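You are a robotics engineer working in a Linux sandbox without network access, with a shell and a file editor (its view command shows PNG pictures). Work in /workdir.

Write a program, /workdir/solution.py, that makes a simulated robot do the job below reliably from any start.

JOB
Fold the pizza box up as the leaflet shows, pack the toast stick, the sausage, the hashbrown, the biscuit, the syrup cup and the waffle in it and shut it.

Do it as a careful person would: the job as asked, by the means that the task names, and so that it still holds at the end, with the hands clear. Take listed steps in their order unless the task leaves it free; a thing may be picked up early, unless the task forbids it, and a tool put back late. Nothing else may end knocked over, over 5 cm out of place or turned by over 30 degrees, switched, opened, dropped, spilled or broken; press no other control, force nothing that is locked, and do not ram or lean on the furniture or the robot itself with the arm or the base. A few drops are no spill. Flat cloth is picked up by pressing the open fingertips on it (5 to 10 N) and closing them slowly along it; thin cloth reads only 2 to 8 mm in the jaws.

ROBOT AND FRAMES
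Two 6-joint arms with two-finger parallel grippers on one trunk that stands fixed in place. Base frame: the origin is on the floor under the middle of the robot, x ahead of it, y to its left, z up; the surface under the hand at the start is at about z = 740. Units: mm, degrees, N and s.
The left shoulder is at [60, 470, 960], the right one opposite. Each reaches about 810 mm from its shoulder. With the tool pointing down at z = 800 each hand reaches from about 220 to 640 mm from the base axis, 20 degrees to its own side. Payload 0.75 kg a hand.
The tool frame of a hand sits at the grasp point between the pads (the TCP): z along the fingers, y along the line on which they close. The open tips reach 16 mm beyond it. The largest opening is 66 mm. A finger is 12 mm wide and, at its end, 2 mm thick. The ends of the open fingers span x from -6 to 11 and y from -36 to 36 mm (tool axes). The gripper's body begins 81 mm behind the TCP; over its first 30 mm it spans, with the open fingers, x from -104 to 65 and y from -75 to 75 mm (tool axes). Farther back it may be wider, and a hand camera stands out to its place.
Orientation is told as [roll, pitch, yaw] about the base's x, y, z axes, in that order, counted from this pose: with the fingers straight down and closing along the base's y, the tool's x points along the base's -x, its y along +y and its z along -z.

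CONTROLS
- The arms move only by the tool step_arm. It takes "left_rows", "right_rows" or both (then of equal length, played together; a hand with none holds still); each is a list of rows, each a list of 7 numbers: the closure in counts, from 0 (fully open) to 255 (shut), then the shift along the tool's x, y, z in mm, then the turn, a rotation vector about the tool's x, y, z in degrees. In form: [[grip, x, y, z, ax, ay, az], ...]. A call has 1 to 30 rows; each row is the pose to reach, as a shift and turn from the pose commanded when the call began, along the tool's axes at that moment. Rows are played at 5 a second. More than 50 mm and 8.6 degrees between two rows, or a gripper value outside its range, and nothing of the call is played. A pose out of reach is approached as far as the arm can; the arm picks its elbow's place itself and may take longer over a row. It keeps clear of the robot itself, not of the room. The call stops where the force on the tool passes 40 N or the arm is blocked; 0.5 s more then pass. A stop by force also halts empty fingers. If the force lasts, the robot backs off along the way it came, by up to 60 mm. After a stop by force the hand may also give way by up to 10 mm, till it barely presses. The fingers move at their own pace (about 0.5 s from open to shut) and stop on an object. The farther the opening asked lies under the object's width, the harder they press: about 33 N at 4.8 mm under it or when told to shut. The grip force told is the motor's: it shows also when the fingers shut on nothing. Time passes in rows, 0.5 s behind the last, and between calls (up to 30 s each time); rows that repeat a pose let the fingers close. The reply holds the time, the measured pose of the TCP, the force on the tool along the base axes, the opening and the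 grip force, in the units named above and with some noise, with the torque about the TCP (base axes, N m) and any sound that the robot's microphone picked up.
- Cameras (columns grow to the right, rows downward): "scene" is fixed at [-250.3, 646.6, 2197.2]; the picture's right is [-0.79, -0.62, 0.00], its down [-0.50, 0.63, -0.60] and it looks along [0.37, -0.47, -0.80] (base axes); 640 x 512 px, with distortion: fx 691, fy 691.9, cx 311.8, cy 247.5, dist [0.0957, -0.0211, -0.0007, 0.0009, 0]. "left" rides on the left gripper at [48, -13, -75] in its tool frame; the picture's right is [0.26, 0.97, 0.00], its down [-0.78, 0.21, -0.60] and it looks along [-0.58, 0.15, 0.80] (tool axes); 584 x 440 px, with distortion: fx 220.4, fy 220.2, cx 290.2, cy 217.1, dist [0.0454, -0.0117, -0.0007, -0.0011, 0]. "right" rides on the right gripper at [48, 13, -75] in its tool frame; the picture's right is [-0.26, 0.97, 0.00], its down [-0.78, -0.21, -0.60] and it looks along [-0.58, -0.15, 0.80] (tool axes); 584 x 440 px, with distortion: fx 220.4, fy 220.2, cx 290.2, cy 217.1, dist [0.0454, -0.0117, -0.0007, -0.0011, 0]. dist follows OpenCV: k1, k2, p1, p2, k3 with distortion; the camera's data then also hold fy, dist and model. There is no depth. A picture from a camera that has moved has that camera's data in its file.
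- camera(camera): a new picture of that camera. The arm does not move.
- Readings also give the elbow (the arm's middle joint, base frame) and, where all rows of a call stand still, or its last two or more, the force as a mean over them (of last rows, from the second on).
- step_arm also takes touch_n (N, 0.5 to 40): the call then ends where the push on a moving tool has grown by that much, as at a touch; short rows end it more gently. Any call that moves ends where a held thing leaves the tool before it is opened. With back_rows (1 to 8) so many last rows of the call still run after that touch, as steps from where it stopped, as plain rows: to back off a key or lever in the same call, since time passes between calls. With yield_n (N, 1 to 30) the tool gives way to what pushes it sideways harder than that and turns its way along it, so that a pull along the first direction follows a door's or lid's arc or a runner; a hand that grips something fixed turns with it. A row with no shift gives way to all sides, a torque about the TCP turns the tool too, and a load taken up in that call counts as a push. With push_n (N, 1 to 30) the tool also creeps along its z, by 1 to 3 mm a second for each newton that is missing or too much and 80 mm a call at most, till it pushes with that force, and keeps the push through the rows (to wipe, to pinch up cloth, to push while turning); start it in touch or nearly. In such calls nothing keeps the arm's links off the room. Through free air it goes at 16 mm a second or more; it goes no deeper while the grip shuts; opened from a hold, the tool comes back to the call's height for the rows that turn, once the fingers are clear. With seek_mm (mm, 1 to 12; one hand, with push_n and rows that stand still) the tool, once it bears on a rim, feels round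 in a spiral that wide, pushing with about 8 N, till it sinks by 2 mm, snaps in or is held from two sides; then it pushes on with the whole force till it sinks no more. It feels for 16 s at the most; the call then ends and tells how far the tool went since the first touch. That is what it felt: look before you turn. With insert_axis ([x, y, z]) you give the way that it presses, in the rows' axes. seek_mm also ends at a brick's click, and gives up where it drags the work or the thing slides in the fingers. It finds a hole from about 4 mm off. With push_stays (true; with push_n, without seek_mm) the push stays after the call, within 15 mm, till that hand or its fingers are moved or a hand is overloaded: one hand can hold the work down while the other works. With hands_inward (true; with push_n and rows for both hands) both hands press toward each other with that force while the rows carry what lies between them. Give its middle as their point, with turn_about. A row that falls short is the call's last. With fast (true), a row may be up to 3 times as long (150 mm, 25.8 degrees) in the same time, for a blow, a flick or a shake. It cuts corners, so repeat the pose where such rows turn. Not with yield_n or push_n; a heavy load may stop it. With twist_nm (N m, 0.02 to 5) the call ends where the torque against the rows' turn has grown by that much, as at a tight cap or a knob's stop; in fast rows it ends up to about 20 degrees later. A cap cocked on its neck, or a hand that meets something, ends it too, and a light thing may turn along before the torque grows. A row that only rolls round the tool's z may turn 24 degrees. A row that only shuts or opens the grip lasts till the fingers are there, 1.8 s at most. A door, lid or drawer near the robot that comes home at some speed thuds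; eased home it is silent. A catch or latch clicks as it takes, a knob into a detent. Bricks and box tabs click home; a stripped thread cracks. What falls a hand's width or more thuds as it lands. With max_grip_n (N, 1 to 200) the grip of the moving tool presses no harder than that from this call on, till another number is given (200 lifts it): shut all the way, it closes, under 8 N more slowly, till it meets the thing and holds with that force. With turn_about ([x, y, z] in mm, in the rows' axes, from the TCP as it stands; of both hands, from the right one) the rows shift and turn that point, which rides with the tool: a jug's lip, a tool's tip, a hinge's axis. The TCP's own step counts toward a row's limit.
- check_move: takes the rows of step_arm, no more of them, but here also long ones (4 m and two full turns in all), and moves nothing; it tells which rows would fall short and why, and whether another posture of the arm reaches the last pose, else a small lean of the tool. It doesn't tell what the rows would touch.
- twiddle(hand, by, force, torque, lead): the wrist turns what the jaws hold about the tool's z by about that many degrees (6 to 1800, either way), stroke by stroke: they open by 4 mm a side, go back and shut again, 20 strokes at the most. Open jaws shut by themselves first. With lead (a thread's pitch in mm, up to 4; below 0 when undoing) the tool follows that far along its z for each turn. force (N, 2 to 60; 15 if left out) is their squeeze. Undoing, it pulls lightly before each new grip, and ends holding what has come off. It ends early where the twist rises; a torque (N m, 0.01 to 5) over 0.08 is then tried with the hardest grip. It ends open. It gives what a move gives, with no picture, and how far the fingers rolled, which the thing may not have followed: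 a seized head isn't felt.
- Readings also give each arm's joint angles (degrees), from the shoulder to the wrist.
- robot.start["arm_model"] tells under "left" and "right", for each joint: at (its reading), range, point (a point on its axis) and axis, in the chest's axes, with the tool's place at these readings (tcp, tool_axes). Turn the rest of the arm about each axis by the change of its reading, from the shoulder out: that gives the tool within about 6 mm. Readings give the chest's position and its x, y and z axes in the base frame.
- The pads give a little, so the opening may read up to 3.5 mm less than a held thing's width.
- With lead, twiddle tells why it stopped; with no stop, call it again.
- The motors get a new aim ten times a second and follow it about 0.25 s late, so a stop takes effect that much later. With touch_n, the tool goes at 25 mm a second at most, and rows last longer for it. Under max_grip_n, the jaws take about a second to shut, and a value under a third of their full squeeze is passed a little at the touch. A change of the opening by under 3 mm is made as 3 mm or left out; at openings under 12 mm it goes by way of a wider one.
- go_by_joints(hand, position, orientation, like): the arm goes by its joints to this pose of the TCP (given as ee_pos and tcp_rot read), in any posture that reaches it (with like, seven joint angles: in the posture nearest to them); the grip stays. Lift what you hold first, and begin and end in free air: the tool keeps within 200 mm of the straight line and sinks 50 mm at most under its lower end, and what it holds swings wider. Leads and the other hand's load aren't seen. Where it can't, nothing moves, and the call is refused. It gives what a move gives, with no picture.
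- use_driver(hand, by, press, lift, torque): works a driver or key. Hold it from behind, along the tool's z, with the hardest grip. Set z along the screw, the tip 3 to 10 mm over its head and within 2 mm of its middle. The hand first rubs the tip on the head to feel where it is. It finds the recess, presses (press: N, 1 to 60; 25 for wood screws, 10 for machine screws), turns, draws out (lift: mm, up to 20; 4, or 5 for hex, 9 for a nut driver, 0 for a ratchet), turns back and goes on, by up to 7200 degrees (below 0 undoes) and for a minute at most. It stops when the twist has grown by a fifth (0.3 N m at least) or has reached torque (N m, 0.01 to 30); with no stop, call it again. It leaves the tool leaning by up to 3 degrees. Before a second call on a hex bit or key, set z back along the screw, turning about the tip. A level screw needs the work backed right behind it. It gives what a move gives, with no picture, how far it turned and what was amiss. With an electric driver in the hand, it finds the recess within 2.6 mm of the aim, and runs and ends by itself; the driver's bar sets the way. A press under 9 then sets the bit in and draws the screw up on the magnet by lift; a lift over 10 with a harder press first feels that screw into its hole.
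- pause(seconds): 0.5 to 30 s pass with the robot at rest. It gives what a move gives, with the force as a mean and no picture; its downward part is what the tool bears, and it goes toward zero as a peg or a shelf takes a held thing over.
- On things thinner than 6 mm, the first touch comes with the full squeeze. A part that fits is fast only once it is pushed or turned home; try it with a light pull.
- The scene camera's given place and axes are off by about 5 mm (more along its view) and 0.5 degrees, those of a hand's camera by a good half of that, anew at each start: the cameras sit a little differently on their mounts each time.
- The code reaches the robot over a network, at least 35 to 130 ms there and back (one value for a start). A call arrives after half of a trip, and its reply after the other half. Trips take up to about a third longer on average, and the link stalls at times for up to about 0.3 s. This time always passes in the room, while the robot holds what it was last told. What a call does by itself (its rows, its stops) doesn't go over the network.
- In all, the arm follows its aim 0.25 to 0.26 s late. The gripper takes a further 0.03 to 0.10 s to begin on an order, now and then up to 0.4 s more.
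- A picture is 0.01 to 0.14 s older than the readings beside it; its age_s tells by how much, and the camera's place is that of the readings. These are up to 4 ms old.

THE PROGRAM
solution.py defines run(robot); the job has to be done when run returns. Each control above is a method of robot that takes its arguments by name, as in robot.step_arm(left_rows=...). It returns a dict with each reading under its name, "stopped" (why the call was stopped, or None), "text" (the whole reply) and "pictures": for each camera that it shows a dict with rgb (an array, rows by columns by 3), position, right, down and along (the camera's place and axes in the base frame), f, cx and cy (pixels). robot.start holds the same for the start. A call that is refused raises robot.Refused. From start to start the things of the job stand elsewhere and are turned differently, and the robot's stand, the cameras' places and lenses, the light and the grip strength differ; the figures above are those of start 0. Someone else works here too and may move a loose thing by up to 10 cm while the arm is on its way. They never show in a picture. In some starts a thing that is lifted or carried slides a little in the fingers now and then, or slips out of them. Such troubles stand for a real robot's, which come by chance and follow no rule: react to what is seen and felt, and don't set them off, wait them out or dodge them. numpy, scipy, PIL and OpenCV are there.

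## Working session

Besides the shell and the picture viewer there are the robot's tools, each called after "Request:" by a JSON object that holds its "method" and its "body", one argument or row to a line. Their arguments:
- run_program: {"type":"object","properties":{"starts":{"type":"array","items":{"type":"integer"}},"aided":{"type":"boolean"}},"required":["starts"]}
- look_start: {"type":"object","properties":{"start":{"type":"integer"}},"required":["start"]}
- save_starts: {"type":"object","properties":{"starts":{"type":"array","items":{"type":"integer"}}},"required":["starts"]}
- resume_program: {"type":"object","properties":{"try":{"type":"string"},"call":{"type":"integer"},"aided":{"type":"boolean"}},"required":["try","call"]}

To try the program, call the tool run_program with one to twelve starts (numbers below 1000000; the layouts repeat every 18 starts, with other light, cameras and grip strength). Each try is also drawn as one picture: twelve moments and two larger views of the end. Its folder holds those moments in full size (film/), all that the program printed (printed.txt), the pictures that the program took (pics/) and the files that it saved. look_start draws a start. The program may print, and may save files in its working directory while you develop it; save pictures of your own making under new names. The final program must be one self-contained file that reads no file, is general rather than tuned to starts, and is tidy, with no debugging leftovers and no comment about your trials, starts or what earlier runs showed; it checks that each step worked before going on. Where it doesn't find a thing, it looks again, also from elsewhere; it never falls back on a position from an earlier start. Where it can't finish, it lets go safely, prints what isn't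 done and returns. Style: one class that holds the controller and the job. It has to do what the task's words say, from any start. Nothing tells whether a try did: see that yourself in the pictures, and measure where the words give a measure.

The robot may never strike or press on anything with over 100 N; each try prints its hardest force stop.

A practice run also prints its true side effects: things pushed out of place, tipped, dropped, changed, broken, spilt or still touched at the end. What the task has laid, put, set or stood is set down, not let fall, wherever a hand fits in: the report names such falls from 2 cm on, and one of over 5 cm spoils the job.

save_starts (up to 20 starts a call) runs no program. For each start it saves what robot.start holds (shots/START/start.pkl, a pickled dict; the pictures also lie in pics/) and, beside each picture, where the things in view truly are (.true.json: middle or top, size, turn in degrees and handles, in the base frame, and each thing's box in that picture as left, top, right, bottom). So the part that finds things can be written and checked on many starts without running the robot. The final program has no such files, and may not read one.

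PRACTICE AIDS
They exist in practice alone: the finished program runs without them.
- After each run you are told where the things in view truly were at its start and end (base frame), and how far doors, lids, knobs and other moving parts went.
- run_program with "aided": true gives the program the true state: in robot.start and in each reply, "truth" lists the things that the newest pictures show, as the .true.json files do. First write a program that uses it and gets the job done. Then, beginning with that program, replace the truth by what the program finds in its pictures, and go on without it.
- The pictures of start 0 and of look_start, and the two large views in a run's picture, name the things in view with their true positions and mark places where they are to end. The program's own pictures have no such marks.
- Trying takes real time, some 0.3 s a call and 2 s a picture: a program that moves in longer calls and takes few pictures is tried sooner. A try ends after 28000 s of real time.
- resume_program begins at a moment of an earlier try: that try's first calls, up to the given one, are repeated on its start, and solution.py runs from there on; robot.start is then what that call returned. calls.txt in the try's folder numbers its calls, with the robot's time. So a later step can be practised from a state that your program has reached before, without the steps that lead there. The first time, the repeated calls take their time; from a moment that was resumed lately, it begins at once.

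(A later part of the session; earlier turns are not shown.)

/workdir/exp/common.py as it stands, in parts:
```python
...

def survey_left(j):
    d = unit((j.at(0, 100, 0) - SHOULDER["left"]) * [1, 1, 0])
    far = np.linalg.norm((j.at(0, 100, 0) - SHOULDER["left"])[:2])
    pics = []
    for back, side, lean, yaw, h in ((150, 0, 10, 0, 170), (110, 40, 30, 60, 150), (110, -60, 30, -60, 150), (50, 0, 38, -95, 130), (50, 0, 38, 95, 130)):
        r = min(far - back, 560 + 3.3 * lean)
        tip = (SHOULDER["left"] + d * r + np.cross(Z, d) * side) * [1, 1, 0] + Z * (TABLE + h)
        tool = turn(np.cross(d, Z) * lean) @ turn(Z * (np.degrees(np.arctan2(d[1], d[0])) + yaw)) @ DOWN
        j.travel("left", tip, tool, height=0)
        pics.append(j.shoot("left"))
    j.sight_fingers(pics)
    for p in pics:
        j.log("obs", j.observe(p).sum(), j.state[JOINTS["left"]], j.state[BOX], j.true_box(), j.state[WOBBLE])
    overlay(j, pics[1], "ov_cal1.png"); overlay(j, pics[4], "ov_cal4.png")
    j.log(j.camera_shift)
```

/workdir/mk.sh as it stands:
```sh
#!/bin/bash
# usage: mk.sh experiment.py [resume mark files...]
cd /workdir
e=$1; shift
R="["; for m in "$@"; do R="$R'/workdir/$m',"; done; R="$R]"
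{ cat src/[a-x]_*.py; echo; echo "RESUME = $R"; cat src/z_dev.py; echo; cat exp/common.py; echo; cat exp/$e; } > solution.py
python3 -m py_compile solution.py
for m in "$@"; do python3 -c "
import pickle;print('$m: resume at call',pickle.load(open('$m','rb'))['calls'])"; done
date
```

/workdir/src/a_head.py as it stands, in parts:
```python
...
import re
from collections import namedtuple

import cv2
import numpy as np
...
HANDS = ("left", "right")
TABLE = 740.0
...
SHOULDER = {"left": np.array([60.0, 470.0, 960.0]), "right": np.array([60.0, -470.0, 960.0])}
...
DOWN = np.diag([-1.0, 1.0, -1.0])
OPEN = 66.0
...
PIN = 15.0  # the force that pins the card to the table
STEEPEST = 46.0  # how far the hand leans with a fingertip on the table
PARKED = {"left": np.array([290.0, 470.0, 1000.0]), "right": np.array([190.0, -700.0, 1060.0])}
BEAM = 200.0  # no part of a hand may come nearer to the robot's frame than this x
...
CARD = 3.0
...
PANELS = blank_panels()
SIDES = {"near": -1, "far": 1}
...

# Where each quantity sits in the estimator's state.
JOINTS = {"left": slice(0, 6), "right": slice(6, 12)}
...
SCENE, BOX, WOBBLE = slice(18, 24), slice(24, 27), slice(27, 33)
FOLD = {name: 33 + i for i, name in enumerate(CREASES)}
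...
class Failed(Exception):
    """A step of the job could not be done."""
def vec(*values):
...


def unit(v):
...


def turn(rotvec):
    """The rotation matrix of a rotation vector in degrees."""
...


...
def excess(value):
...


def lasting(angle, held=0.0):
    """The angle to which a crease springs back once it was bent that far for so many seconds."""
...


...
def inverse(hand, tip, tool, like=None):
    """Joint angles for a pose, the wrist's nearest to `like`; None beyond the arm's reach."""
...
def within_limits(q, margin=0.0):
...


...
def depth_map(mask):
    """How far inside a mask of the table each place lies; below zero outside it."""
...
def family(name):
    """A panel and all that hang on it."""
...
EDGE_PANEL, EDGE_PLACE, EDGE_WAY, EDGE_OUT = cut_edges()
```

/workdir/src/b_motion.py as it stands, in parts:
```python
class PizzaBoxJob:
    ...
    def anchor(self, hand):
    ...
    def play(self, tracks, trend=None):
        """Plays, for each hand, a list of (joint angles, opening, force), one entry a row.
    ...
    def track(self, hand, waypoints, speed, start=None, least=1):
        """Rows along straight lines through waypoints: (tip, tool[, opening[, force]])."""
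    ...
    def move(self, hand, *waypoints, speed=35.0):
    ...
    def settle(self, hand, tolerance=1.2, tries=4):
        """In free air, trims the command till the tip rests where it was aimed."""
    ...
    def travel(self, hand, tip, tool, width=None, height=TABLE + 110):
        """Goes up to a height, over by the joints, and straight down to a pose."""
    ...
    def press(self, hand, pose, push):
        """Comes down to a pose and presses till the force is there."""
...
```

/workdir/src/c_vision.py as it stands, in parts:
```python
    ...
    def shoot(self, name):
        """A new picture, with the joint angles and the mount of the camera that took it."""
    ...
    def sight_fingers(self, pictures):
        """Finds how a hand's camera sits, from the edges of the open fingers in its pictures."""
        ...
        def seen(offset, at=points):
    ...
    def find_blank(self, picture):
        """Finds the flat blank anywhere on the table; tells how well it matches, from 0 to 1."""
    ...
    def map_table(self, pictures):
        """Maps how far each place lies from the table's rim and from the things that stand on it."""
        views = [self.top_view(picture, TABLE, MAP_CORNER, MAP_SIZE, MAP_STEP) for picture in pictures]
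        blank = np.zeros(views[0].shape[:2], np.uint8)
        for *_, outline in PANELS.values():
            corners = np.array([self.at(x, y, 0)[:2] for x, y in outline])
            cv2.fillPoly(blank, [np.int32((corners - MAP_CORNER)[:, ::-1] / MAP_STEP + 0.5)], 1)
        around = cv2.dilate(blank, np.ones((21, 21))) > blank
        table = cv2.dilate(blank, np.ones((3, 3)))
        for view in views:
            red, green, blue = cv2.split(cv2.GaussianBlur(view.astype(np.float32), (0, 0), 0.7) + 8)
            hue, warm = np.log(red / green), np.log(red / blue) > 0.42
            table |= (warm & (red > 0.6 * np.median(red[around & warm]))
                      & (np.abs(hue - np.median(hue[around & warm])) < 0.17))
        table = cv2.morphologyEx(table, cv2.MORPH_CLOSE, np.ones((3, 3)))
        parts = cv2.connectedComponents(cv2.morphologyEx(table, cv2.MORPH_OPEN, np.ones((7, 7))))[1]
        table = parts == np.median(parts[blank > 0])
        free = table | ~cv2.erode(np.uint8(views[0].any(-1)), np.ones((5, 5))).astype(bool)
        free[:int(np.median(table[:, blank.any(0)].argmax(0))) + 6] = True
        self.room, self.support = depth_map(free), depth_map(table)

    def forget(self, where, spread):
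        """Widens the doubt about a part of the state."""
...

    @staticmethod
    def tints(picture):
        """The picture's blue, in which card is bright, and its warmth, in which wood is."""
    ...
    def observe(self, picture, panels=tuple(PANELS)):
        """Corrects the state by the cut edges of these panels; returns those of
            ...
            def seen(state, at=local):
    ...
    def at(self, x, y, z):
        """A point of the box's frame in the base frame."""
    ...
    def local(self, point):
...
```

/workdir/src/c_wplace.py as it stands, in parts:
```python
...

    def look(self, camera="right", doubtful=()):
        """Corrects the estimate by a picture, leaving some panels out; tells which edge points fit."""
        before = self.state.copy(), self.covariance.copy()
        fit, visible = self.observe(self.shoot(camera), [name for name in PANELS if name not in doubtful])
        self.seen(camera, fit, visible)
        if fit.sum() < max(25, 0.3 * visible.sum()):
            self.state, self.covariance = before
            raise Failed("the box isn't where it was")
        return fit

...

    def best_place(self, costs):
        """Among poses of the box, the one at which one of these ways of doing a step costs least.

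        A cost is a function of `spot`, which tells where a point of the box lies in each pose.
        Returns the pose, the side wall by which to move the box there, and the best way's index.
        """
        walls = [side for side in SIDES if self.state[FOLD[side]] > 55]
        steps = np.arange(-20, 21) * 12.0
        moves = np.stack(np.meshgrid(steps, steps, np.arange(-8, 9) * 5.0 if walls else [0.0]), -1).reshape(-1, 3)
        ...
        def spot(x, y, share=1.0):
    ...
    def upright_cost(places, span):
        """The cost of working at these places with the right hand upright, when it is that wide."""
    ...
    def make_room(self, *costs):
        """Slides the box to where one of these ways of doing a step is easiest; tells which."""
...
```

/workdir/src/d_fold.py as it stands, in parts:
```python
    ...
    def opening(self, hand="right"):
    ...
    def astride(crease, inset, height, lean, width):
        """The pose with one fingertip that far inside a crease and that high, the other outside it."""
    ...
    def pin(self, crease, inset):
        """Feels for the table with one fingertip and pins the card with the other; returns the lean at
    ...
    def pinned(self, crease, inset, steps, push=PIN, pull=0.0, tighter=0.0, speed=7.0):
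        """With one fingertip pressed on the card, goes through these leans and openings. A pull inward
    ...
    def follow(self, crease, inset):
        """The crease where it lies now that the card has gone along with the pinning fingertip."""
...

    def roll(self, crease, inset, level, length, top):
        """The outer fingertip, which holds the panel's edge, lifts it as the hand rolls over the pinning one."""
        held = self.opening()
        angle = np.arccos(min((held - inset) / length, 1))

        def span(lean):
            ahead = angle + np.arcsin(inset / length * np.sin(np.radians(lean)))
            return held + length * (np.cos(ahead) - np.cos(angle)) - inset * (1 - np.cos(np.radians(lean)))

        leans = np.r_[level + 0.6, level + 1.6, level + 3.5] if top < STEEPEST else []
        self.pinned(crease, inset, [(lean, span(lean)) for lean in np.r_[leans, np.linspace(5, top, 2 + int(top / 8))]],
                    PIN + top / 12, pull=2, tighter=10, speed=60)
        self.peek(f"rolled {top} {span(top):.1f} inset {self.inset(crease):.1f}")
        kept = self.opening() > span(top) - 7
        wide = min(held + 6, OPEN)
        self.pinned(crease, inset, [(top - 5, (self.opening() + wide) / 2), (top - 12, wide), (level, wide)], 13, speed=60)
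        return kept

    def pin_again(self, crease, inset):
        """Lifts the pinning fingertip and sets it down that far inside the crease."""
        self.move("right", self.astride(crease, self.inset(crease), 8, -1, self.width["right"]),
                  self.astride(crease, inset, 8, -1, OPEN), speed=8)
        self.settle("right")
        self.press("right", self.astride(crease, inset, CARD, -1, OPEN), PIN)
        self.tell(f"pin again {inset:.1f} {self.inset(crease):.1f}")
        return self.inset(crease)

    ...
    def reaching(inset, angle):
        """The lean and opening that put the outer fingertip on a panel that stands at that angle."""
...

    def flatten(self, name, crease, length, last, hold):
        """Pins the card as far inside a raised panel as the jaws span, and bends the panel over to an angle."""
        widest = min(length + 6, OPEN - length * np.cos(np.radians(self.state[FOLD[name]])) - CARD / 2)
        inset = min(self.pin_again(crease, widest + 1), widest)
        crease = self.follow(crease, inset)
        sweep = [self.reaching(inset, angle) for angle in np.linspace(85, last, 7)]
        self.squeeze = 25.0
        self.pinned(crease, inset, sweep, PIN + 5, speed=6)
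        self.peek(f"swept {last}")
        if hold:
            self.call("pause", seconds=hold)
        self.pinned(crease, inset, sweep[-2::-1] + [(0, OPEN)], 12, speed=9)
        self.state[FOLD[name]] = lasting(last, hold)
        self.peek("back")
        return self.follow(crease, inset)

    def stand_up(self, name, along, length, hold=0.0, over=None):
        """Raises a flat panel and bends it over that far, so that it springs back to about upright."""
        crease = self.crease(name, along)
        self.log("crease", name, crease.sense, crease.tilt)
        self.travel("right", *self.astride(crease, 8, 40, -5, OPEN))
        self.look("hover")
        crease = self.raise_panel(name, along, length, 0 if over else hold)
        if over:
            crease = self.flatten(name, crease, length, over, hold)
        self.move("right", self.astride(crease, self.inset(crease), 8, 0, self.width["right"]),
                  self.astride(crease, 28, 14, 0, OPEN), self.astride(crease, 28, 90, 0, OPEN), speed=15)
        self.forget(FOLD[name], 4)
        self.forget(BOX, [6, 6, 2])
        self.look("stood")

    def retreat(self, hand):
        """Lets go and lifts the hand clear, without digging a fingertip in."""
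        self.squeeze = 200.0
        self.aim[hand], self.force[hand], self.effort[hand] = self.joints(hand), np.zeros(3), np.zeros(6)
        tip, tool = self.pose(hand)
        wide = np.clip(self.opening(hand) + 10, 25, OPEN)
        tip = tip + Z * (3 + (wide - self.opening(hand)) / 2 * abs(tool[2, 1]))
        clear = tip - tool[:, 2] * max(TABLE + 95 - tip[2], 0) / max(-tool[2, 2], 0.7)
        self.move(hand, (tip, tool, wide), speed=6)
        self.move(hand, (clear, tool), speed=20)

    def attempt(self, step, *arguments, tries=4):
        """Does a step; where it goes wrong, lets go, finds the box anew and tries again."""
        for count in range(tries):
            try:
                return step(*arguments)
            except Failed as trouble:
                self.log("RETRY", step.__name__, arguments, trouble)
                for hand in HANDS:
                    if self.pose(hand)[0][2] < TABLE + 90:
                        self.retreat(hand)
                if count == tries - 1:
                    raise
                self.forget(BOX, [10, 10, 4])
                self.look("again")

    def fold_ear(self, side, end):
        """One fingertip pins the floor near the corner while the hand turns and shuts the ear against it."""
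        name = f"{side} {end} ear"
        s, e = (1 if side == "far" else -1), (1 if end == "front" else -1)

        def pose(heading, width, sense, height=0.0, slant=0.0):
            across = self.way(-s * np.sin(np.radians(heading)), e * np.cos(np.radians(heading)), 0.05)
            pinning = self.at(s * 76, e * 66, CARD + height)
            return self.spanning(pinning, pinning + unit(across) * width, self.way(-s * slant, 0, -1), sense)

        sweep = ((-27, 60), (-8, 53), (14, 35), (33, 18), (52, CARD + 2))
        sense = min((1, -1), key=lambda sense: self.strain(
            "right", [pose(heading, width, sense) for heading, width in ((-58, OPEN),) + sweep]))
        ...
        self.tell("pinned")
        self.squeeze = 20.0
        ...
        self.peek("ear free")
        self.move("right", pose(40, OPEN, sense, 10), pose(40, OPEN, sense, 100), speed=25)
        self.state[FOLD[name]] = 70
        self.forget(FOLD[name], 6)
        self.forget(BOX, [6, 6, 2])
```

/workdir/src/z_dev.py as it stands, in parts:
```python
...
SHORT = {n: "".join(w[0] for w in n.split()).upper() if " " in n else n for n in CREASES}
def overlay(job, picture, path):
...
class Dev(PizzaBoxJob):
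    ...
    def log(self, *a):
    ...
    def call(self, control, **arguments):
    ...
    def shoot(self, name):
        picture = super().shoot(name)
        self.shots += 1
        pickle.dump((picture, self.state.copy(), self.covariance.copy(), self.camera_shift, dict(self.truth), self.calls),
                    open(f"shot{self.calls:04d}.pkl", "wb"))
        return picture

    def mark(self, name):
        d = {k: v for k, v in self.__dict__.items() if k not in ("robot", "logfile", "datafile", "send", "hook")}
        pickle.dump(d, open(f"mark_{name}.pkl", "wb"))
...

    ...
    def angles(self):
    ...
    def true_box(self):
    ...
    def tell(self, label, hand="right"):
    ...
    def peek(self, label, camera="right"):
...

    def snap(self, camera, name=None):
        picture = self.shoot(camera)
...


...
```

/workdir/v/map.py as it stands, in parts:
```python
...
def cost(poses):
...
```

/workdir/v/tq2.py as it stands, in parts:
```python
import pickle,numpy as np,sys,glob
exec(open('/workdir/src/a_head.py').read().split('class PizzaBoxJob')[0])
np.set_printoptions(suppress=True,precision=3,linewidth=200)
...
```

View /workdir/v/a.png

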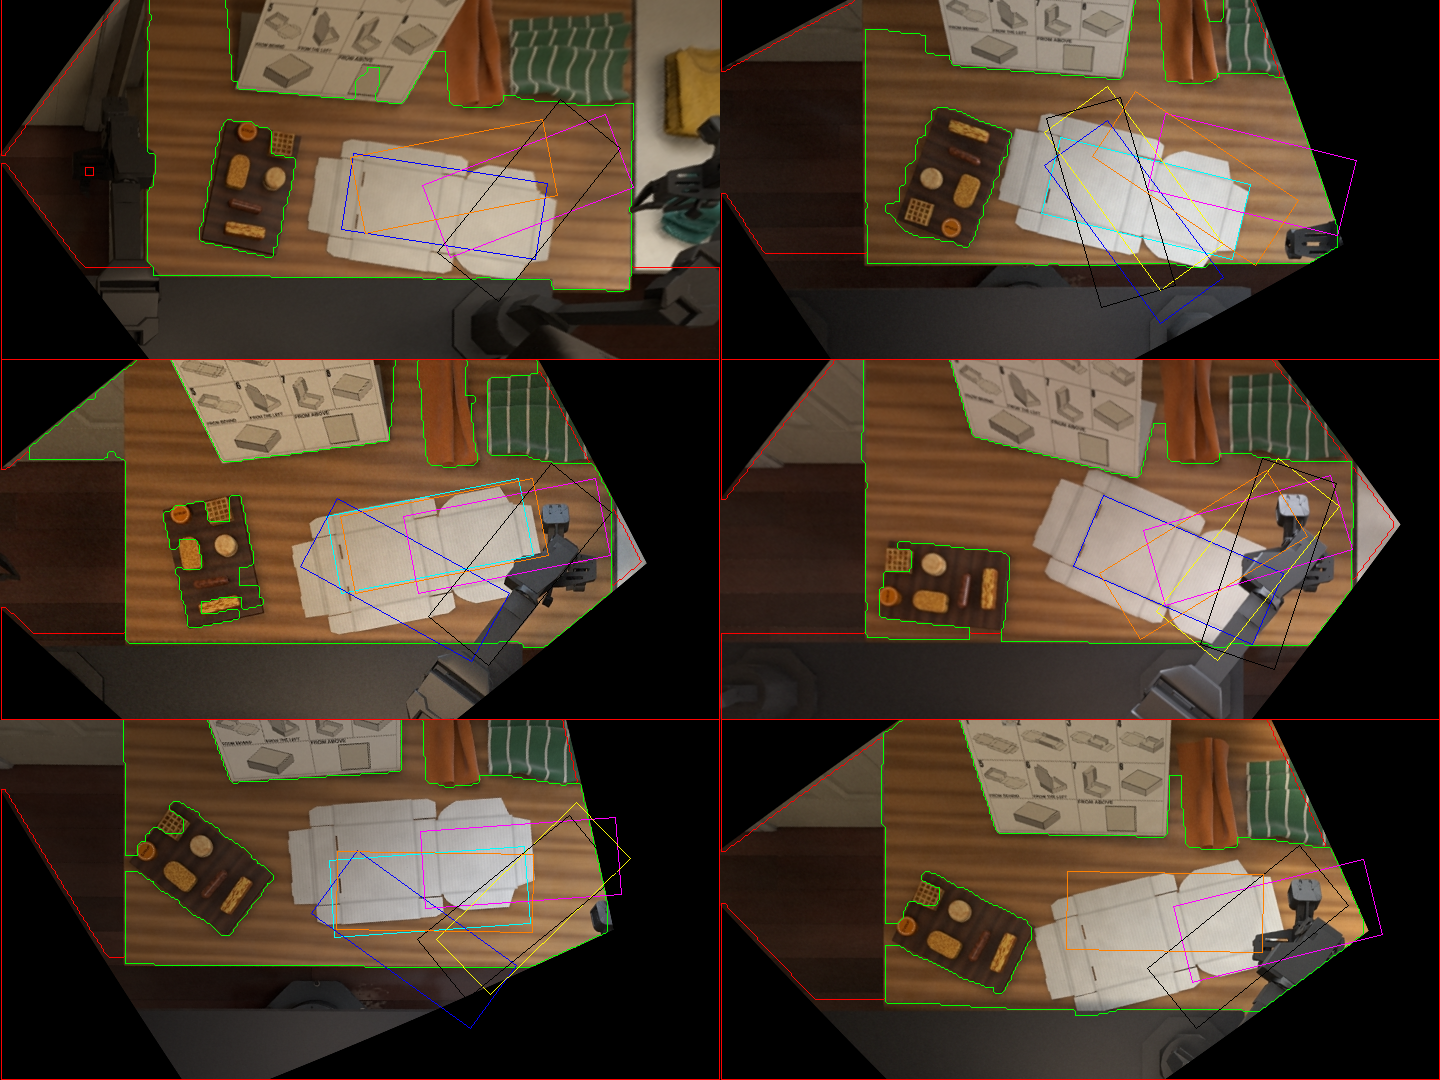

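```bash
cd /workdir && python3 - <<'E'
p='src/c_vision.py'; s=open(p).read()
s=s.replace('''        table = cv2.morphologyEx(table, cv2.MORPH_CLOSE, np.ones((3, 3)))
''','').replace("table = cv2.dilate(blank, np.ones((3, 3)))","table = cv2.dilate(blank, np.ones((5, 5)))")
s=s.replace('''        free = table | ~cv2.erode(np.uint8(views[0].any(-1)), np.ones((5, 5))).astype(bool)
''','''        unseen = cv2.dilate(np.uint8(~views[0].any(-1)), np.ones((5, 5))) > 0
        free = table | unseen & (depth_map(table) > -70)
''')
open(p,'w').write(s)

p='src/a_head.py'; s=open(p).read()
s=s.replace("        self.room = self.support = None\n","        self.room = self.support = None\n        self.unsure = set()\n")
s=s.replace("from collections import namedtuple\n","from collections import namedtuple\nfrom functools import partial\n")
open(p,'w').write(s)

p='src/c_wplace.py'; s=open(p).read()
a=s.index('    def look(self'); b=s.index('    def best_place(self')
s=s[:a]+'''    def look(self, camera="right"):
        """Corrects the estimate by a picture; tells which of the box's edge points fit."""
        before = self.state.copy(), self.covariance.copy()
        unsure = [part for name in self.unsure for part in family(name)]
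        fit, visible = self.observe(self.shoot(camera), [name for name in PANELS if name not in unsure])
        self.seen(camera, fit, visible)
        if fit.sum() < max(20, 0.25 * visible.sum()):
            self.state, self.covariance = before
            raise Failed("the box isn't where it was")
        return fit

    def park(self, hand):
        self.travel(hand, PARKED[hand], DOWN, OPEN)

    def view(self, point, heading):
        """Brings the right hand near a point of the box's frame, with its camera turned about that way."""
        tip = self.at(*point)
        radial = (tip - SHOULDER["right"]) * [1, 1, 0]
        tip += X * excess(BEAM + 115 - tip[0]) - unit(radial) * excess(np.linalg.norm(radial) - 520)
        tools = (turn(Z * (self.state[BOX][2] + heading + extra)) @ DOWN for extra in (0, 20, -20, 40, -40))
        tool = next((tool for tool in tools if within_limits(inverse("right", tip, tool), 6)), DOWN)
        self.travel("right", tip, tool, OPEN)

    def relocate(self):
        """Finds the box anew: from above, then over a wider range, then with the scene camera."""
        for camera, spread in (("right", [12, 12, 4]), ("right", [60, 60, 14]), ("scene", [60, 60, 14])):
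            if camera == "scene":
                self.park("right")
            else:
                self.view((-60, -80, 150), 0)
            self.forget(BOX, spread)
            try:
                return self.look(camera)
            except Failed:
                continue
        raise Failed("the box can't be found")

    def check_fold(self, name, angle, least):
        """Measures a fold that should be at about that angle, and fails where it isn't seen at the least one."""
        self.forget(BOX, [6, 6, 2])
        self.state[FOLD[name]] = angle
        self.forget(FOLD[name], 8)
        self.unsure.discard(name)
        try:
            if self.look()[np.isin(EDGE_PANEL, family(name))].sum() < 6:
                raise Failed(f"the {name} panel isn't seen folded")
        except Failed:
            self.state[FOLD[name]] = 0
            self.unsure.add(name)
            raise
        if self.state[FOLD[name]] < least:
            raise Failed(f"the {name} panel has sprung back too far")

'''+s[b:]
open(p,'w').write(s)

p='src/d_fold.py'; s=open(p).read()
a=s.index('    def roll(self'); b=s.index('    @staticmethod\n    def reaching(')
s=s[:a]+'''    def pinch(self, crease, inset, level, span, length):
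        """Shuts the jaws from that span on; tells whether they stop at the panel's edge. A steep
        panel doesn't stop them: it rises along the outer finger."""
        while span > inset + 0.35 * length:
            self.pinned(crease, inset, [(level, span)] * 2, pull=2, tighter=10, speed=60)
            self.tell(f"pinch {span:.1f} inset {self.inset(crease):.1f}")
            if self.opening() > span - 8:
                return True
            span = self.opening() - 1
        return False

    def roll(self, crease, inset, leans, length):
        """The outer fingertip, which holds the panel's edge, lifts it as the hand rolls over the pinning one."""
        held = self.opening()
        angle = np.arccos(min((held - inset) / length, 1))
        ahead = angle + np.arcsin(inset / length * np.sin(np.radians(leans)))
        spans = held + length * (np.cos(ahead) - np.cos(angle)) - inset * (1 - np.cos(np.radians(leans)))
        self.pinned(crease, inset, zip(leans, spans), PIN + leans[-1] / 12, pull=2, tighter=10, speed=60)
        self.peek(f"rolled {leans[-1]:.0f} {spans[-1]:.1f} inset {self.inset(crease):.1f}")
        return self.opening() > spans[-1] - 7

    def pin_again(self, crease, inset):
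        """Lifts the pinning fingertip and sets it down that far inside the crease."""
        self.move("right", self.astride(crease, self.inset(crease), 8, -1, self.width["right"]),
                  self.astride(crease, inset, 8, -1, OPEN), speed=8)
        self.settle("right")
        self.press("right", self.astride(crease, inset, CARD, -1, OPEN), PIN)
        self.tell(f"pin again {inset:.1f} {self.inset(crease):.1f}")
        return self.inset(crease)

    def raise_panel(self, name, crease, length):
        """Rolls a flat panel up by its edge, a little farther each time, till the jaws can shut on it."""
        tilt, crease = crease.tilt, crease._replace(tilt=0)
        inset = min(OPEN - length - 4, 15)
        self.move("right", self.astride(crease, inset, 12, -5, OPEN), speed=15)
        self.settle("right")
        level = self.pin(crease, inset)
        inset = self.inset(crease)
        for top, step, self.squeeze in ((22, 2.5, 9.0), (STEEPEST, 6, 7.0)):
            if not self.pinch(crease, inset, level, length + inset, length):
                break
            wide = min(self.opening() + 6, OPEN)
            leans = np.r_[level + vec(0.6, 1.6, 3), np.linspace(5, top, int(top / step))]
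            kept = self.roll(crease, inset, leans, length)
            self.pinned(crease, inset, [(top - 5, (self.opening() + wide) / 2), (top - 12, wide), (level, wide)],
                        13, speed=60)
            crease = self.follow(crease, inset)._replace(tilt=tilt)
            if not kept:
                raise Failed("the panel's edge slips off the fingertip")
        crease, inset, lean = crease._replace(tilt=tilt), self.pin_again(crease, 16), level
        if self.pinch(crease, inset, level, inset + 0.85 * length, length):
            self.roll(crease, inset, np.linspace(5, STEEPEST, 7), length)
            lean = STEEPEST
        self.squeeze = 12.0
        self.pinned(crease, inset, [(lean, min(self.opening(), inset + 14)), (max(lean, 20), inset + 4),
                                    (STEEPEST + 2, 0.67 * inset + 2)], 14, tighter=6, speed=4)
        self.peek("leant")
        if self.opening() < 0.8:
            raise Failed("the jaws don't shut on the panel")
        self.pinned(crease, inset, [(30, inset + 12), (0, inset + 32)], 11, speed=9)
        self.state[FOLD[name]] = lasting(75 + STEEPEST)
        self.peek("raised")
        return self.follow(crease, inset)

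'''+s[b:]
a=s.index('    def flatten(self'); b=s.index('    def retreat(self')
s=s[:a]+'''    def flatten(self, name, crease, length, last, hold):
        """Pins the card as far inside a raised panel as the jaws span, and bends the panel over to an angle."""
        widest = min(length + 6, OPEN - length * np.cos(np.radians(self.state[FOLD[name]])) - CARD / 2)
        inset = min(self.pin_again(crease, widest + 1), widest)
        crease = self.follow(crease, inset)
        sweep = [self.reaching(inset, angle) for angle in np.linspace(85, last, 7)]
        self.squeeze = 25.0
        self.pinned(crease, inset, sweep, PIN + 5, speed=6)
        self.peek(f"swept {last:.0f}")
        self.call("pause", seconds=hold)
        self.pinned(crease, inset, sweep[-2::-1] + [(0, OPEN)], 12, speed=9)
        self.peek("back")
        return self.follow(crease, inset)

    def stand_up(self, name, along):
        """Raises a flat panel and bends it over so far that it springs back to about upright."""
        length, wanted, least, last = STANDING[name.split()[-1]]
        crease = self.crease(name, along)
        self.log("crease", name, along, crease.sense, crease.tilt)
        self.travel("right", *self.astride(crease, 18, 58, 0, OPEN))
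        self.look()
        crease = self.crease(name, along)
        self.unsure.add(name)
        if self.state[FOLD[name]] < 55:
            crease = self.raise_panel(name, crease, length)
        elif last:
            last = min(last + (wanted - self.state[FOLD[name]]) / 0.65, 178)
        if last:
            crease = self.flatten(name, crease, length, last, 15)
        self.move("right", self.astride(crease, self.inset(crease), 8, 0, self.width["right"]),
                  self.astride(crease, 28, 14, 0, OPEN), self.astride(crease, 28, 70, 0, OPEN), speed=15)
        self.view(self.local(crease.origin - crease.out * 45 + Z * 85),
                  np.degrees(np.arctan2(crease.out[1], crease.out[0])) - self.state[BOX][2])
        self.check_fold(name, wanted, least)

'''+s[b:]
a=s.index('    def attempt(self'); b=s.index('    def fold_ear(self')
s=s[:a]+'''    def attempt(self, step, *arguments, tries=5):
        """Does a step; where it goes wrong, lets go, finds the box anew and tries again."""
        for count in range(tries):
            try:
                if count:
                    self.relocate()
                return step(*arguments)
            except Failed as trouble:
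                self.log("RETRY", step.__name__, trouble)
                for hand in HANDS:
                    if self.pose(hand)[0][2] < TABLE + 65:
                        self.retreat(hand)
                if count == tries - 1:
                    raise

    def fold_all(self, fold, cost, ways):
        """Folds some panels, the easiest first; a way is a panel's name and where to work on it."""
        tried = dict.fromkeys(ways, 0)

        def fold_easiest():
            left = list(tried)
            way = left[self.make_room(*[lambda spot, way=way: cost(*way, spot) + 8 * tried[way] for way in left])]
            tried[way] += 1
            fold(*way)
            return way[0]

        while tried:
            done = self.attempt(fold_easiest)
            tried = {way: count for way, count in tried.items() if way[0] != done}
            self.mark(done.replace(" ", "_"))

    def ear_cost(self, name, corner, spot):
        return self.upright_cost(spot(corner[0] * 76, corner[1] * 66), 140)

'''+s[b:]
s=s.replace('''    def fold_ear(self, side, end):''','''    def fold_ear(self, name, corner):''')
s=s.replace('''        name = f"{side} {end} ear"
        s, e = (1 if side == "far" else -1), (1 if end == "front" else -1)
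''','''        s, e = corner
''')
s=s.replace('''        self.settle("right")
        self.move("right", pose(-58, OPEN, sense, 8), speed=14)
''','''        self.look()
        self.unsure.add(name)
        self.move("right", pose(-58, OPEN, sense, 60))
        self.settle("right")
        self.move("right", pose(-58, OPEN, sense, 8), speed=14)
''')
s=s.replace('''        self.state[FOLD[name]] = 70
        self.forget(FOLD[name], 6)
        self.forget(BOX, [6, 6, 2])''','''        self.view((-s * 10, e * 55, 70), np.degrees(np.arctan2(e * 0.4, s)))
        self.check_fold(name, 70, 55)''')
s=s.replace("pose(40, OPEN, sense, 100), speed=25)","pose(40, OPEN, sense, 70), speed=25)")
open(p,'w').write(s)

p='src/a_head.py'; s=open(p).read()
s=s.replace('''# Where each quantity''','''# Panels that are stood up: length, wanted angle, least angle, and how far they are bent over for that.
STANDING = {"near": (53.2, 84, 76, 156), "far": (53.2, 84, 76, 156), "wing": (44, 85, 78, 155),
            "flap": (45, 92, 88, 165), "inner": (53.5, 40, 0, None)}

# Where each quantity''')
open(p,'w').write(s)

p='src/z_dev.py'; s=open(p).read()
a=s.index('    def look(self'); b=s.index('    def snap(self')
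s=s[:a]+'''    def seen(self, camera, fit, visible):
        overlay(self, self.last_picture, f"ov_{self.calls:04d}_look.png")
        self.log("look", camera, f"{fit.sum()}/{visible.sum()}", self.state[BOX], self.true_box() if self.truth else "",
                 {SHORT[n]: (round(self.state[FOLD[n]]), round(a), int(fit[EDGE_PANEL == n].sum())) for n, a in self.angles().items() if abs(a) + abs(self.state[FOLD[n]]) > 3})

'''+s[b:]
s=s.replace("        self.shots += 1\n","        self.shots += 1\n        self.last_picture = picture\n")
s=s.replace('("robot", "logfile", "datafile", "send", "hook")','("robot", "logfile", "datafile", "send", "hook", "last_picture")')
open(p,'w').write(s)
E
cat > src/x_job.py <<'E'

    # ------------------------------------------------------------------ the job

    def get_ready(self):
        """Clears the view, finds the blank and maps the table; then learns how the right hand and its camera sit."""
        first = dict(self.reading["pictures"]["scene"], name="scene")
        for hand in HANDS:
            self.anchor(hand)
        self.play({hand: self.track(hand, [(PARKED[hand], DOWN)], 45) for hand in HANDS})
        picture = self.shoot("scene")
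        self.find_blank(picture)
        self.observe(picture)
        self.map_table([picture, first])
        pictures = []
        for (x, y, z), along, yaw in (((-20, -300, 130), (0, 0, -1), 10), ((-20, -200, 130), (0, -0.3, -1), 80),
                                      ((-50, -60, 130), (0.3, 0, -1), 0), ((0, -60, 130), (0, 0.3, -1), -70),
                                      ((-90, -120, 70), (0, 0, -1), 90)):
            tip = self.at(x, y, z)
            self.travel("right", tip + X * excess(BEAM + 110 - tip[0]), self.tool(along, turn(Z * yaw) @ Y), height=0)
            pictures.append(self.shoot("right"))
        self.sight_fingers(pictures)
        for picture in pictures:
            self.observe(picture)
        self.mark("cal")

    def fold_sides(self):
        self.fold_all(self.stand_up, self.crease_cost, [(side, along) for side in SIDES for along in (-60, 0, 65)])

    def fold_ears(self):
        self.fold_all(self.fold_ear, self.ear_cost, [
            (f"{side} {end} ear", (s, e)) for side, s in SIDES.items() for end, e in (("front", 1), ("back", -1))])

    def fold_wings(self):
        self.fold_all(self.stand_up, self.crease_cost,
                      [(side + " wing", along) for side in SIDES for along in (-225, -265, -305)])
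        self.fold_all(self.stand_up, self.crease_cost, [("flap", 0)])
E
python3 - <<'E'
p='/workdir/exp/common.py'; s=open(p).read()
s=s[s.index('def survey_left'):]
open(p,'w').write(s)
E
cat > exp/e13.py <<'E'
def experiment(j):
    j.get_ready()
    j.fold_sides()
    j.fold_ears()
    j.fold_wings()
E
./mk.sh e13.py
```

```text
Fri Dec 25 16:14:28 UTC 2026
```

Request:
{"method": "run_program", "body": {
  "starts": [2,8,12,7],
  "aided": true
}}

```text
start 2: the program ran to its end; ended at 31 s after 16 calls; force stops 0; side effects: none; picture: runs/043_start2/film.png
truly, at the start (base frame, mm): pizza box middle [432.0, -237.0, 741.0], turned 166.0 degrees; toast stick middle [558.0, 60.0, 762.0], turned 71.0 degrees; pizza box inside top [432.0, -238.0, 743.0], turned 166.0 degrees; sausage middle [499.0, 72.0, 762.0], turned 66.0 degrees; hashbrown middle [412.0, 68.0, 760.0], turned 157.0 degrees; biscuit middle [444.0, 152.0, 764.0], turned 69.0 degrees; syrup cup middle [323.0, 102.0, 763.0], turned 69.0 degrees; waffle middle [362.0, 183.0, 760.0], turned 72.0 degrees; pizza box right front ear middle [343.0, -83.0, 741.0], turned to -0.0 degrees (shut 90.0, open 0.0); pizza box right side middle [313.0, -207.0, 741.0], turned to 0.0 degrees (shut 90.0, open 0.0); pizza box front wall middle [463.0, -112.0, 741.0], turned to -0.0 degrees (shut 90.0, open 0.0); pizza box wall top middle [470.0, -83.0, 741.0], turned to -0.0 degrees (shut 90.0, open 0.0); pizza box inner wall middle [477.0, -54.0, 741.0], turned to 0.0 degrees (shut 90.0, open 0.0); serving board middle [451.0, 101.0, 746.0], turned 69.0 degrees; pizza box right back ear middle [282.0, -331.0, 741.0], turned to 0.0 degrees (shut 90.0, open 0.0); pizza box left front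 ear middle [582.0, -142.0, 741.0], turned to -0.0 degrees (shut 90.0, open 0.0)
truly, at the end (base frame, mm): pizza box middle [432.0, -237.0, 741.0], turned 166.0 degrees; toast stick middle [558.0, 60.0, 762.0], turned 71.0 degrees; pizza box inside top [432.0, -238.0, 743.0], turned 166.0 degrees; sausage middle [499.0, 72.0, 762.0], turned 66.0 degrees; hashbrown middle [412.0, 68.0, 760.0], turned 157.0 degrees; biscuit middle [444.0, 152.0, 764.0], turned 69.0 degrees; syrup cup middle [323.0, 102.0, 763.0], turned 69.0 degrees; waffle middle [362.0, 183.0, 760.0], turned 72.0 degrees; pizza box right front ear middle [343.0, -83.0, 741.0], turned to -0.0 degrees (shut 90.0, open 0.0); pizza box right side middle [313.0, -207.0, 741.0], turned to 0.0 degrees (shut 90.0, open 0.0); pizza box front wall middle [463.0, -112.0, 741.0], turned to -0.0 degrees (shut 90.0, open 0.0); pizza box wall top middle [470.0, -83.0, 741.0], turned to -0.0 degrees (shut 90.0, open 0.0); pizza box inner wall middle [477.0, -54.0, 741.0], turned to 0.0 degrees (shut 90.0, open 0.0); pizza box right back ear middle [282.0, -331.0, 741.0], turned to 0.0 degrees (shut 90.0, open 0.0); pizza box back wall middle [402.0, -361.0, 741.0], turned to -0.0 degrees (shut 90.0, open 0.0); pizza box left front ear middle [582.0, -142.0, 741.0], turned to -0.0 degrees (shut 90.0, open 0.0)
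truly, parts that move: pizza box right front ear turns from 90 (shut) to 0 (open) degrees: -0 at the start, -0 to -0 on the way, -0 at the end; pizza box right side turns from 90 (shut) to 0 (open) degrees: 0 at the start, 0 to 0 on the way, 0 at the end; pizza box front wall turns from 90 (shut) to 0 (open) degrees: -0 at the start, -0 to -0 on the way, -0 at the end; pizza box wall top turns from 90 (shut) to 0 (open) degrees: -0 at the start, -0 to -0 on the way, -0 at the end; pizza box inner wall turns from 90 (shut) to 0 (open) degrees: 0 at the start, 0 to 0 on the way, 0 at the end; pizza box right back ear turns from 90 (shut) to 0 (open) degrees: 0 at the start, 0 to 0 on the way, 0 at the end; pizza box left front ear turns from 90 (shut) to 0 (open) degrees: -0 at the start, -0 to -0 on the way, -0 at the end; pizza box lid flap turns from 90 (shut) to 0 (open) degrees: 0 at the start, 0 to 0 on the way, 0 at the end
part in family(name)]
                               ^^^^^^^^^^^
AttributeError: 'Dev' object has no attribute 'unsure'

start 8: the program ran to its end; ended at 30 s after 16 calls; force stops 0; side effects: none; picture: runs/043_start8/film.png
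truly, at the start (base frame, mm): pizza box middle [347.0, -325.0, 741.0], turned -166.0 degrees; toast stick middle [320.0, -27.0, 762.0], turned -24.0 degrees; pizza box inside top [347.0, -327.0, 743.0], turned -166.0 degrees; sausage middle [338.0, 32.0, 762.0], turned -29.0 degrees; hashbrown middle [342.0, 119.0, 760.0], turned 62.0 degrees; biscuit middle [423.0, 79.0, 764.0], turned -26.0 degrees; syrup cup middle [384.0, 204.0, 763.0], turned -26.0 degrees; waffle middle [461.0, 157.0, 760.0], turned -23.0 degrees; serving board middle [371.0, 76.0, 746.0], turned -26.0 degrees; pizza box wall top middle [309.0, -172.0, 741.0], turned to -0.0 degrees (shut 90.0, open 0.0); pizza box front wall middle [316.0, -201.0, 741.0], turned to -0.0 degrees (shut 90.0, open 0.0); pizza box inner wall middle [302.0, -143.0, 741.0], turned to 0.0 degrees (shut 90.0, open 0.0); pizza box right front ear middle [197.0, -231.0, 741.0], turned to -0.0 degrees (shut 90.0, open 0.0); pizza box left front ear middle [436.0, -172.0, 741.0], turned to -0.0 degrees (shut 90.0, open 0.0); pizza box right side middle [227.0, -355.0, 741.0], turned to 0.0 degrees (shut 90.0, open 0.0); pizza box left side middle [466.0, -296.0, 741.0], turned to 0.0 degrees (shut 90.0, open 0.0)
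truly, at the end (base frame, mm): pizza box middle [347.0, -325.0, 741.0], turned -166.0 degrees; toast stick middle [320.0, -27.0, 762.0], turned -24.0 degrees; sausage middle [338.0, 32.0, 762.0], turned -29.0 degrees; hashbrown middle [342.0, 119.0, 760.0], turned 62.0 degrees; biscuit middle [423.0, 79.0, 764.0], turned -26.0 degrees; syrup cup middle [384.0, 204.0, 763.0], turned -26.0 degrees; waffle middle [461.0, 157.0, 760.0], turned -23.0 degrees; pizza box left front ear middle [436.0, -172.0, 741.0], turned to -0.0 degrees (shut 90.0, open 0.0); pizza box left side middle [466.0, -296.0, 741.0], turned to 0.0 degrees (shut 90.0, open 0.0); pizza box front wall middle [316.0, -201.0, 741.0], turned to -0.0 degrees (shut 90.0, open 0.0); pizza box wall top middle [309.0, -172.0, 741.0], turned to -0.0 degrees (shut 90.0, open 0.0); pizza box inner wall middle [302.0, -143.0, 741.0], turned to 0.0 degrees (shut 90.0, open 0.0); pizza box left back ear middle [497.0, -419.0, 741.0], turned to 0.0 degrees (shut 90.0, open 0.0); pizza box back wall middle [378.0, -450.0, 741.0], turned to -0.0 degrees (shut 90.0, open 0.0); pizza box right front ear middle [197.0, -231.0, 741.0], turned to -0.0 degrees (shut 90.0, open 0.0); pizza box right side middle [227.0, -355.0, 741.0], turned to 0.0 degrees (shut 90.0, open 0.0)
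truly, parts that move: pizza box wall top turns from 90 (shut) to 0 (open) degrees: -0 at the start, -0 to -0 on the way, -0 at the end; pizza box front wall turns from 90 (shut) to 0 (open) degrees: -0 at the start, -0 to -0 on the way, -0 at the end; pizza box inner wall turns from 90 (shut) to 0 (open) degrees: 0 at the start, 0 to 0 on the way, 0 at the end; pizza box right front ear turns from 90 (shut) to 0 (open) degrees: -0 at the start, -0 to -0 on the way, -0 at the end; pizza box left front ear turns from 90 (shut) to 0 (open) degrees: -0 at the start, -0 to -0 on the way, -0 at the end; pizza box right side turns from 90 (shut) to 0 (open) degrees: 0 at the start, 0 to 0 on the way, 0 at the end; pizza box left side turns from 90 (shut) to 0 (open) degrees: 0 at the start, 0 to 0 on the way, 0 at the end; pizza box right lid wing turns from 90 (shut) to 0 (open) degrees: 0 at the start, 0 to 0 on the way, 0 at the end
part in family(name)]
                               ^^^^^^^^^^^
AttributeError: 'Dev' object has no attribute 'unsure'

start 12: the program ran to its end; ended at 49 s after 24 calls; force stops 0; side effects: none; picture: runs/043_start12/film.png
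truly, at the start (base frame, mm): pizza box middle [543.0, -251.0, 741.0], turned -175.0 degrees; toast stick middle [453.0, 91.0, 762.0], turned -35.0 degrees; pizza box inside top [543.0, -253.0, 743.0], turned -175.0 degrees; sausage middle [481.0, 145.0, 762.0], turned -40.0 degrees; hashbrown middle [501.0, 230.0, 760.0], turned 51.0 degrees; biscuit middle [573.0, 176.0, 764.0], turned -37.0 degrees; syrup cup middle [558.0, 306.0, 763.0], turned -37.0 degrees; waffle middle [625.0, 246.0, 760.0], turned -34.0 degrees; pizza box right front ear middle [410.0, -134.0, 741.0], turned to -0.0 degrees (shut 90.0, open 0.0); serving board middle [522.0, 183.0, 746.0], turned -37.0 degrees; pizza box inner wall middle [528.0, -64.0, 741.0], turned to -0.0 degrees (shut 90.0, open 0.0); pizza box wall top middle [531.0, -94.0, 741.0], turned to -0.0 degrees (shut 90.0, open 0.0); pizza box front wall middle [533.0, -123.0, 741.0], turned to -0.0 degrees (shut 90.0, open 0.0); pizza box right side middle [420.0, -261.0, 741.0], turned to 0.0 degrees (shut 90.0, open 0.0); pizza box left front ear middle [656.0, -114.0, 741.0], turned to -0.0 degrees (shut 90.0, open 0.0); pizza box right back ear middle [431.0, -388.0, 741.0], turned to 0.0 degrees (shut 90.0, open 0.0)
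truly, at the end (base frame, mm): pizza box middle [366.0, -204.0, 741.0], turned -174.0 degrees; toast stick middle [453.0, 91.0, 762.0], turned -35.0 degrees; pizza box inside top [366.0, -206.0, 743.0], turned -174.0 degrees; sausage middle [481.0, 145.0, 762.0], turned -40.0 degrees; hashbrown middle [501.0, 230.0, 760.0], turned 51.0 degrees; biscuit middle [573.0, 176.0, 764.0], turned -37.0 degrees; syrup cup middle [558.0, 306.0, 763.0], turned -37.0 degrees; waffle middle [625.0, 246.0, 760.0], turned -34.0 degrees; pizza box back wall middle [380.0, -332.0, 741.0], turned to 0.0 degrees (shut 90.0, open 0.0); pizza box right back ear middle [258.0, -344.0, 742.0], turned to 0.2 degrees (shut 90.0, open 0.0); pizza box right side middle [244.0, -217.0, 742.0], turned to 0.2 degrees (shut 90.0, open 0.0); pizza box lid middle [393.0, -454.0, 741.0], turned to -0.0 degrees (shut 90.0, open 0.0); pizza box left back ear middle [502.0, -318.0, 742.0], turned to 0.2 degrees (shut 90.0, open 0.0); pizza box right lid wing middle [281.0, -470.0, 742.0], turned to 0.0 degrees (shut 90.0, open 0.0); pizza box left side middle [489.0, -191.0, 742.0], turned to 0.3 degrees (shut 90.0, open 0.0); pizza box front wall middle [352.0, -77.0, 742.0], turned to 0.0 degrees (shut 90.0, open 0.0)
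truly, parts that move: pizza box right front ear turns from 90 (shut) to 0 (open) degrees: -0 at the start, -0 to -0 on the way, -0 at the end; pizza box inner wall turns from 90 (shut) to 0 (open) degrees: -0 at the start, -0 to -0 on the way, -0 at the end; pizza box wall top turns from 90 (shut) to 0 (open) degrees: -0 at the start, -0 to -0 on the way, -0 at the end; pizza box front wall turns from 90 (shut) to 0 (open) degrees: -0 at the start, -0 to 0.1 on the way, 0 at the end; pizza box right side turns from 90 (shut) to 0 (open) degrees: 0 at the start, 0 to 0.2 on the way, 0.2 at the end; pizza box left front ear turns from 90 (shut) to 0 (open) degrees: -0 at the start, -0 to -0 on the way, -0 at the end; pizza box right back ear turns from 90 (shut) to 0 (open) degrees: 0 at the start, 0 to 0.2 on the way, 0.2 at the end; pizza box lid turns from 90 (shut) to 0 (open) degrees: 0 at the start, 0 to 0 on the way, -0 at the end
part in family(name)]
                               ^^^^^^^^^^^
AttributeError: 'Dev' object has no attribute 'unsure'

start 7: the program ran to its end; ended at 30 s after 16 calls; force stops 0; side effects: none; picture: runs/043_start7/film.png
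truly, at the start (base frame, mm): pizza box middle [388.0, -264.0, 741.0], turned -169.0 degrees; toast stick middle [285.0, 131.0, 762.0], turned -76.0 degrees; pizza box inside top [388.0, -266.0, 743.0], turned -169.0 degrees; sausage middle [342.0, 153.0, 762.0], turned -81.0 degrees; hashbrown middle [413.0, 203.0, 760.0], turned 10.0 degrees; biscuit middle [432.0, 115.0, 764.0], turned -78.0 degrees; syrup cup middle [506.0, 222.0, 763.0], turned -78.0 degrees; waffle middle [517.0, 133.0, 760.0], turned -75.0 degrees; serving board middle [398.0, 154.0, 746.0], turned -78.0 degrees; pizza box front wall middle [363.0, -138.0, 741.0], turned to -0.0 degrees (shut 90.0, open 0.0); pizza box wall top middle [358.0, -109.0, 741.0], turned to -0.0 degrees (shut 90.0, open 0.0); pizza box inner wall middle [352.0, -80.0, 741.0], turned to 0.0 degrees (shut 90.0, open 0.0); pizza box right front ear middle [243.0, -162.0, 741.0], turned to -0.0 degrees (shut 90.0, open 0.0); pizza box right side middle [267.0, -288.0, 741.0], turned to 0.0 degrees (shut 90.0, open 0.0); pizza box left front ear middle [484.0, -116.0, 741.0], turned to -0.0 degrees (shut 90.0, open 0.0); pizza box left side middle [509.0, -241.0, 741.0], turned to 0.0 degrees (shut 90.0, open 0.0)
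truly, at the end (base frame, mm): pizza box middle [388.0, -264.0, 741.0], turned -169.0 degrees; toast stick middle [285.0, 131.0, 762.0], turned -76.0 degrees; pizza box inside top [388.0, -266.0, 743.0], turned -169.0 degrees; sausage middle [342.0, 153.0, 762.0], turned -81.0 degrees; hashbrown middle [413.0, 203.0, 760.0], turned 10.0 degrees; biscuit middle [432.0, 115.0, 764.0], turned -78.0 degrees; syrup cup middle [506.0, 222.0, 763.0], turned -78.0 degrees; waffle middle [517.0, 133.0, 760.0], turned -75.0 degrees; pizza box left side middle [509.0, -241.0, 741.0], turned to 0.0 degrees (shut 90.0, open 0.0); pizza box left front ear middle [484.0, -116.0, 741.0], turned to -0.0 degrees (shut 90.0, open 0.0); pizza box left back ear middle [532.0, -367.0, 741.0], turned to 0.0 degrees (shut 90.0, open 0.0); pizza box front wall middle [363.0, -138.0, 741.0], turned to -0.0 degrees (shut 90.0, open 0.0); pizza box back wall middle [412.0, -390.0, 741.0], turned to -0.0 degrees (shut 90.0, open 0.0); pizza box wall top middle [358.0, -109.0, 741.0], turned to -0.0 degrees (shut 90.0, open 0.0); pizza box inner wall middle [352.0, -80.0, 741.0], turned to 0.0 degrees (shut 90.0, open 0.0); pizza box right side middle [267.0, -288.0, 741.0], turned to 0.0 degrees (shut 90.0, open 0.0)
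truly, parts that move: pizza box front wall turns from 90 (shut) to 0 (open) degrees: -0 at the start, -0 to -0 on the way, -0 at the end; pizza box wall top turns from 90 (shut) to 0 (open) degrees: -0 at the start, -0 to -0 on the way, -0 at the end; pizza box inner wall turns from 90 (shut) to 0 (open) degrees: 0 at the start, 0 to 0 on the way, 0 at the end; pizza box right front ear turns from 90 (shut) to 0 (open) degrees: -0 at the start, -0 to -0 on the way, -0 at the end; pizza box right side turns from 90 (shut) to 0 (open) degrees: 0 at the start, 0 to 0 on the way, 0 at the end; pizza box left front ear turns from 90 (shut) to 0 (open) degrees: -0 at the start, -0 to -0 on the way, -0 at the end; pizza box left side turns from 90 (shut) to 0 (open) degrees: 0 at the start, 0 to 0 on the way, 0 at the end; pizza box right lid wing turns from 90 (shut) to 0 (open) degrees: 0 at the start, 0 to 0 on the way, 0 at the end
part in family(name)]
                               ^^^^^^^^^^^
AttributeError: 'Dev' object has no attribute 'unsure'
```

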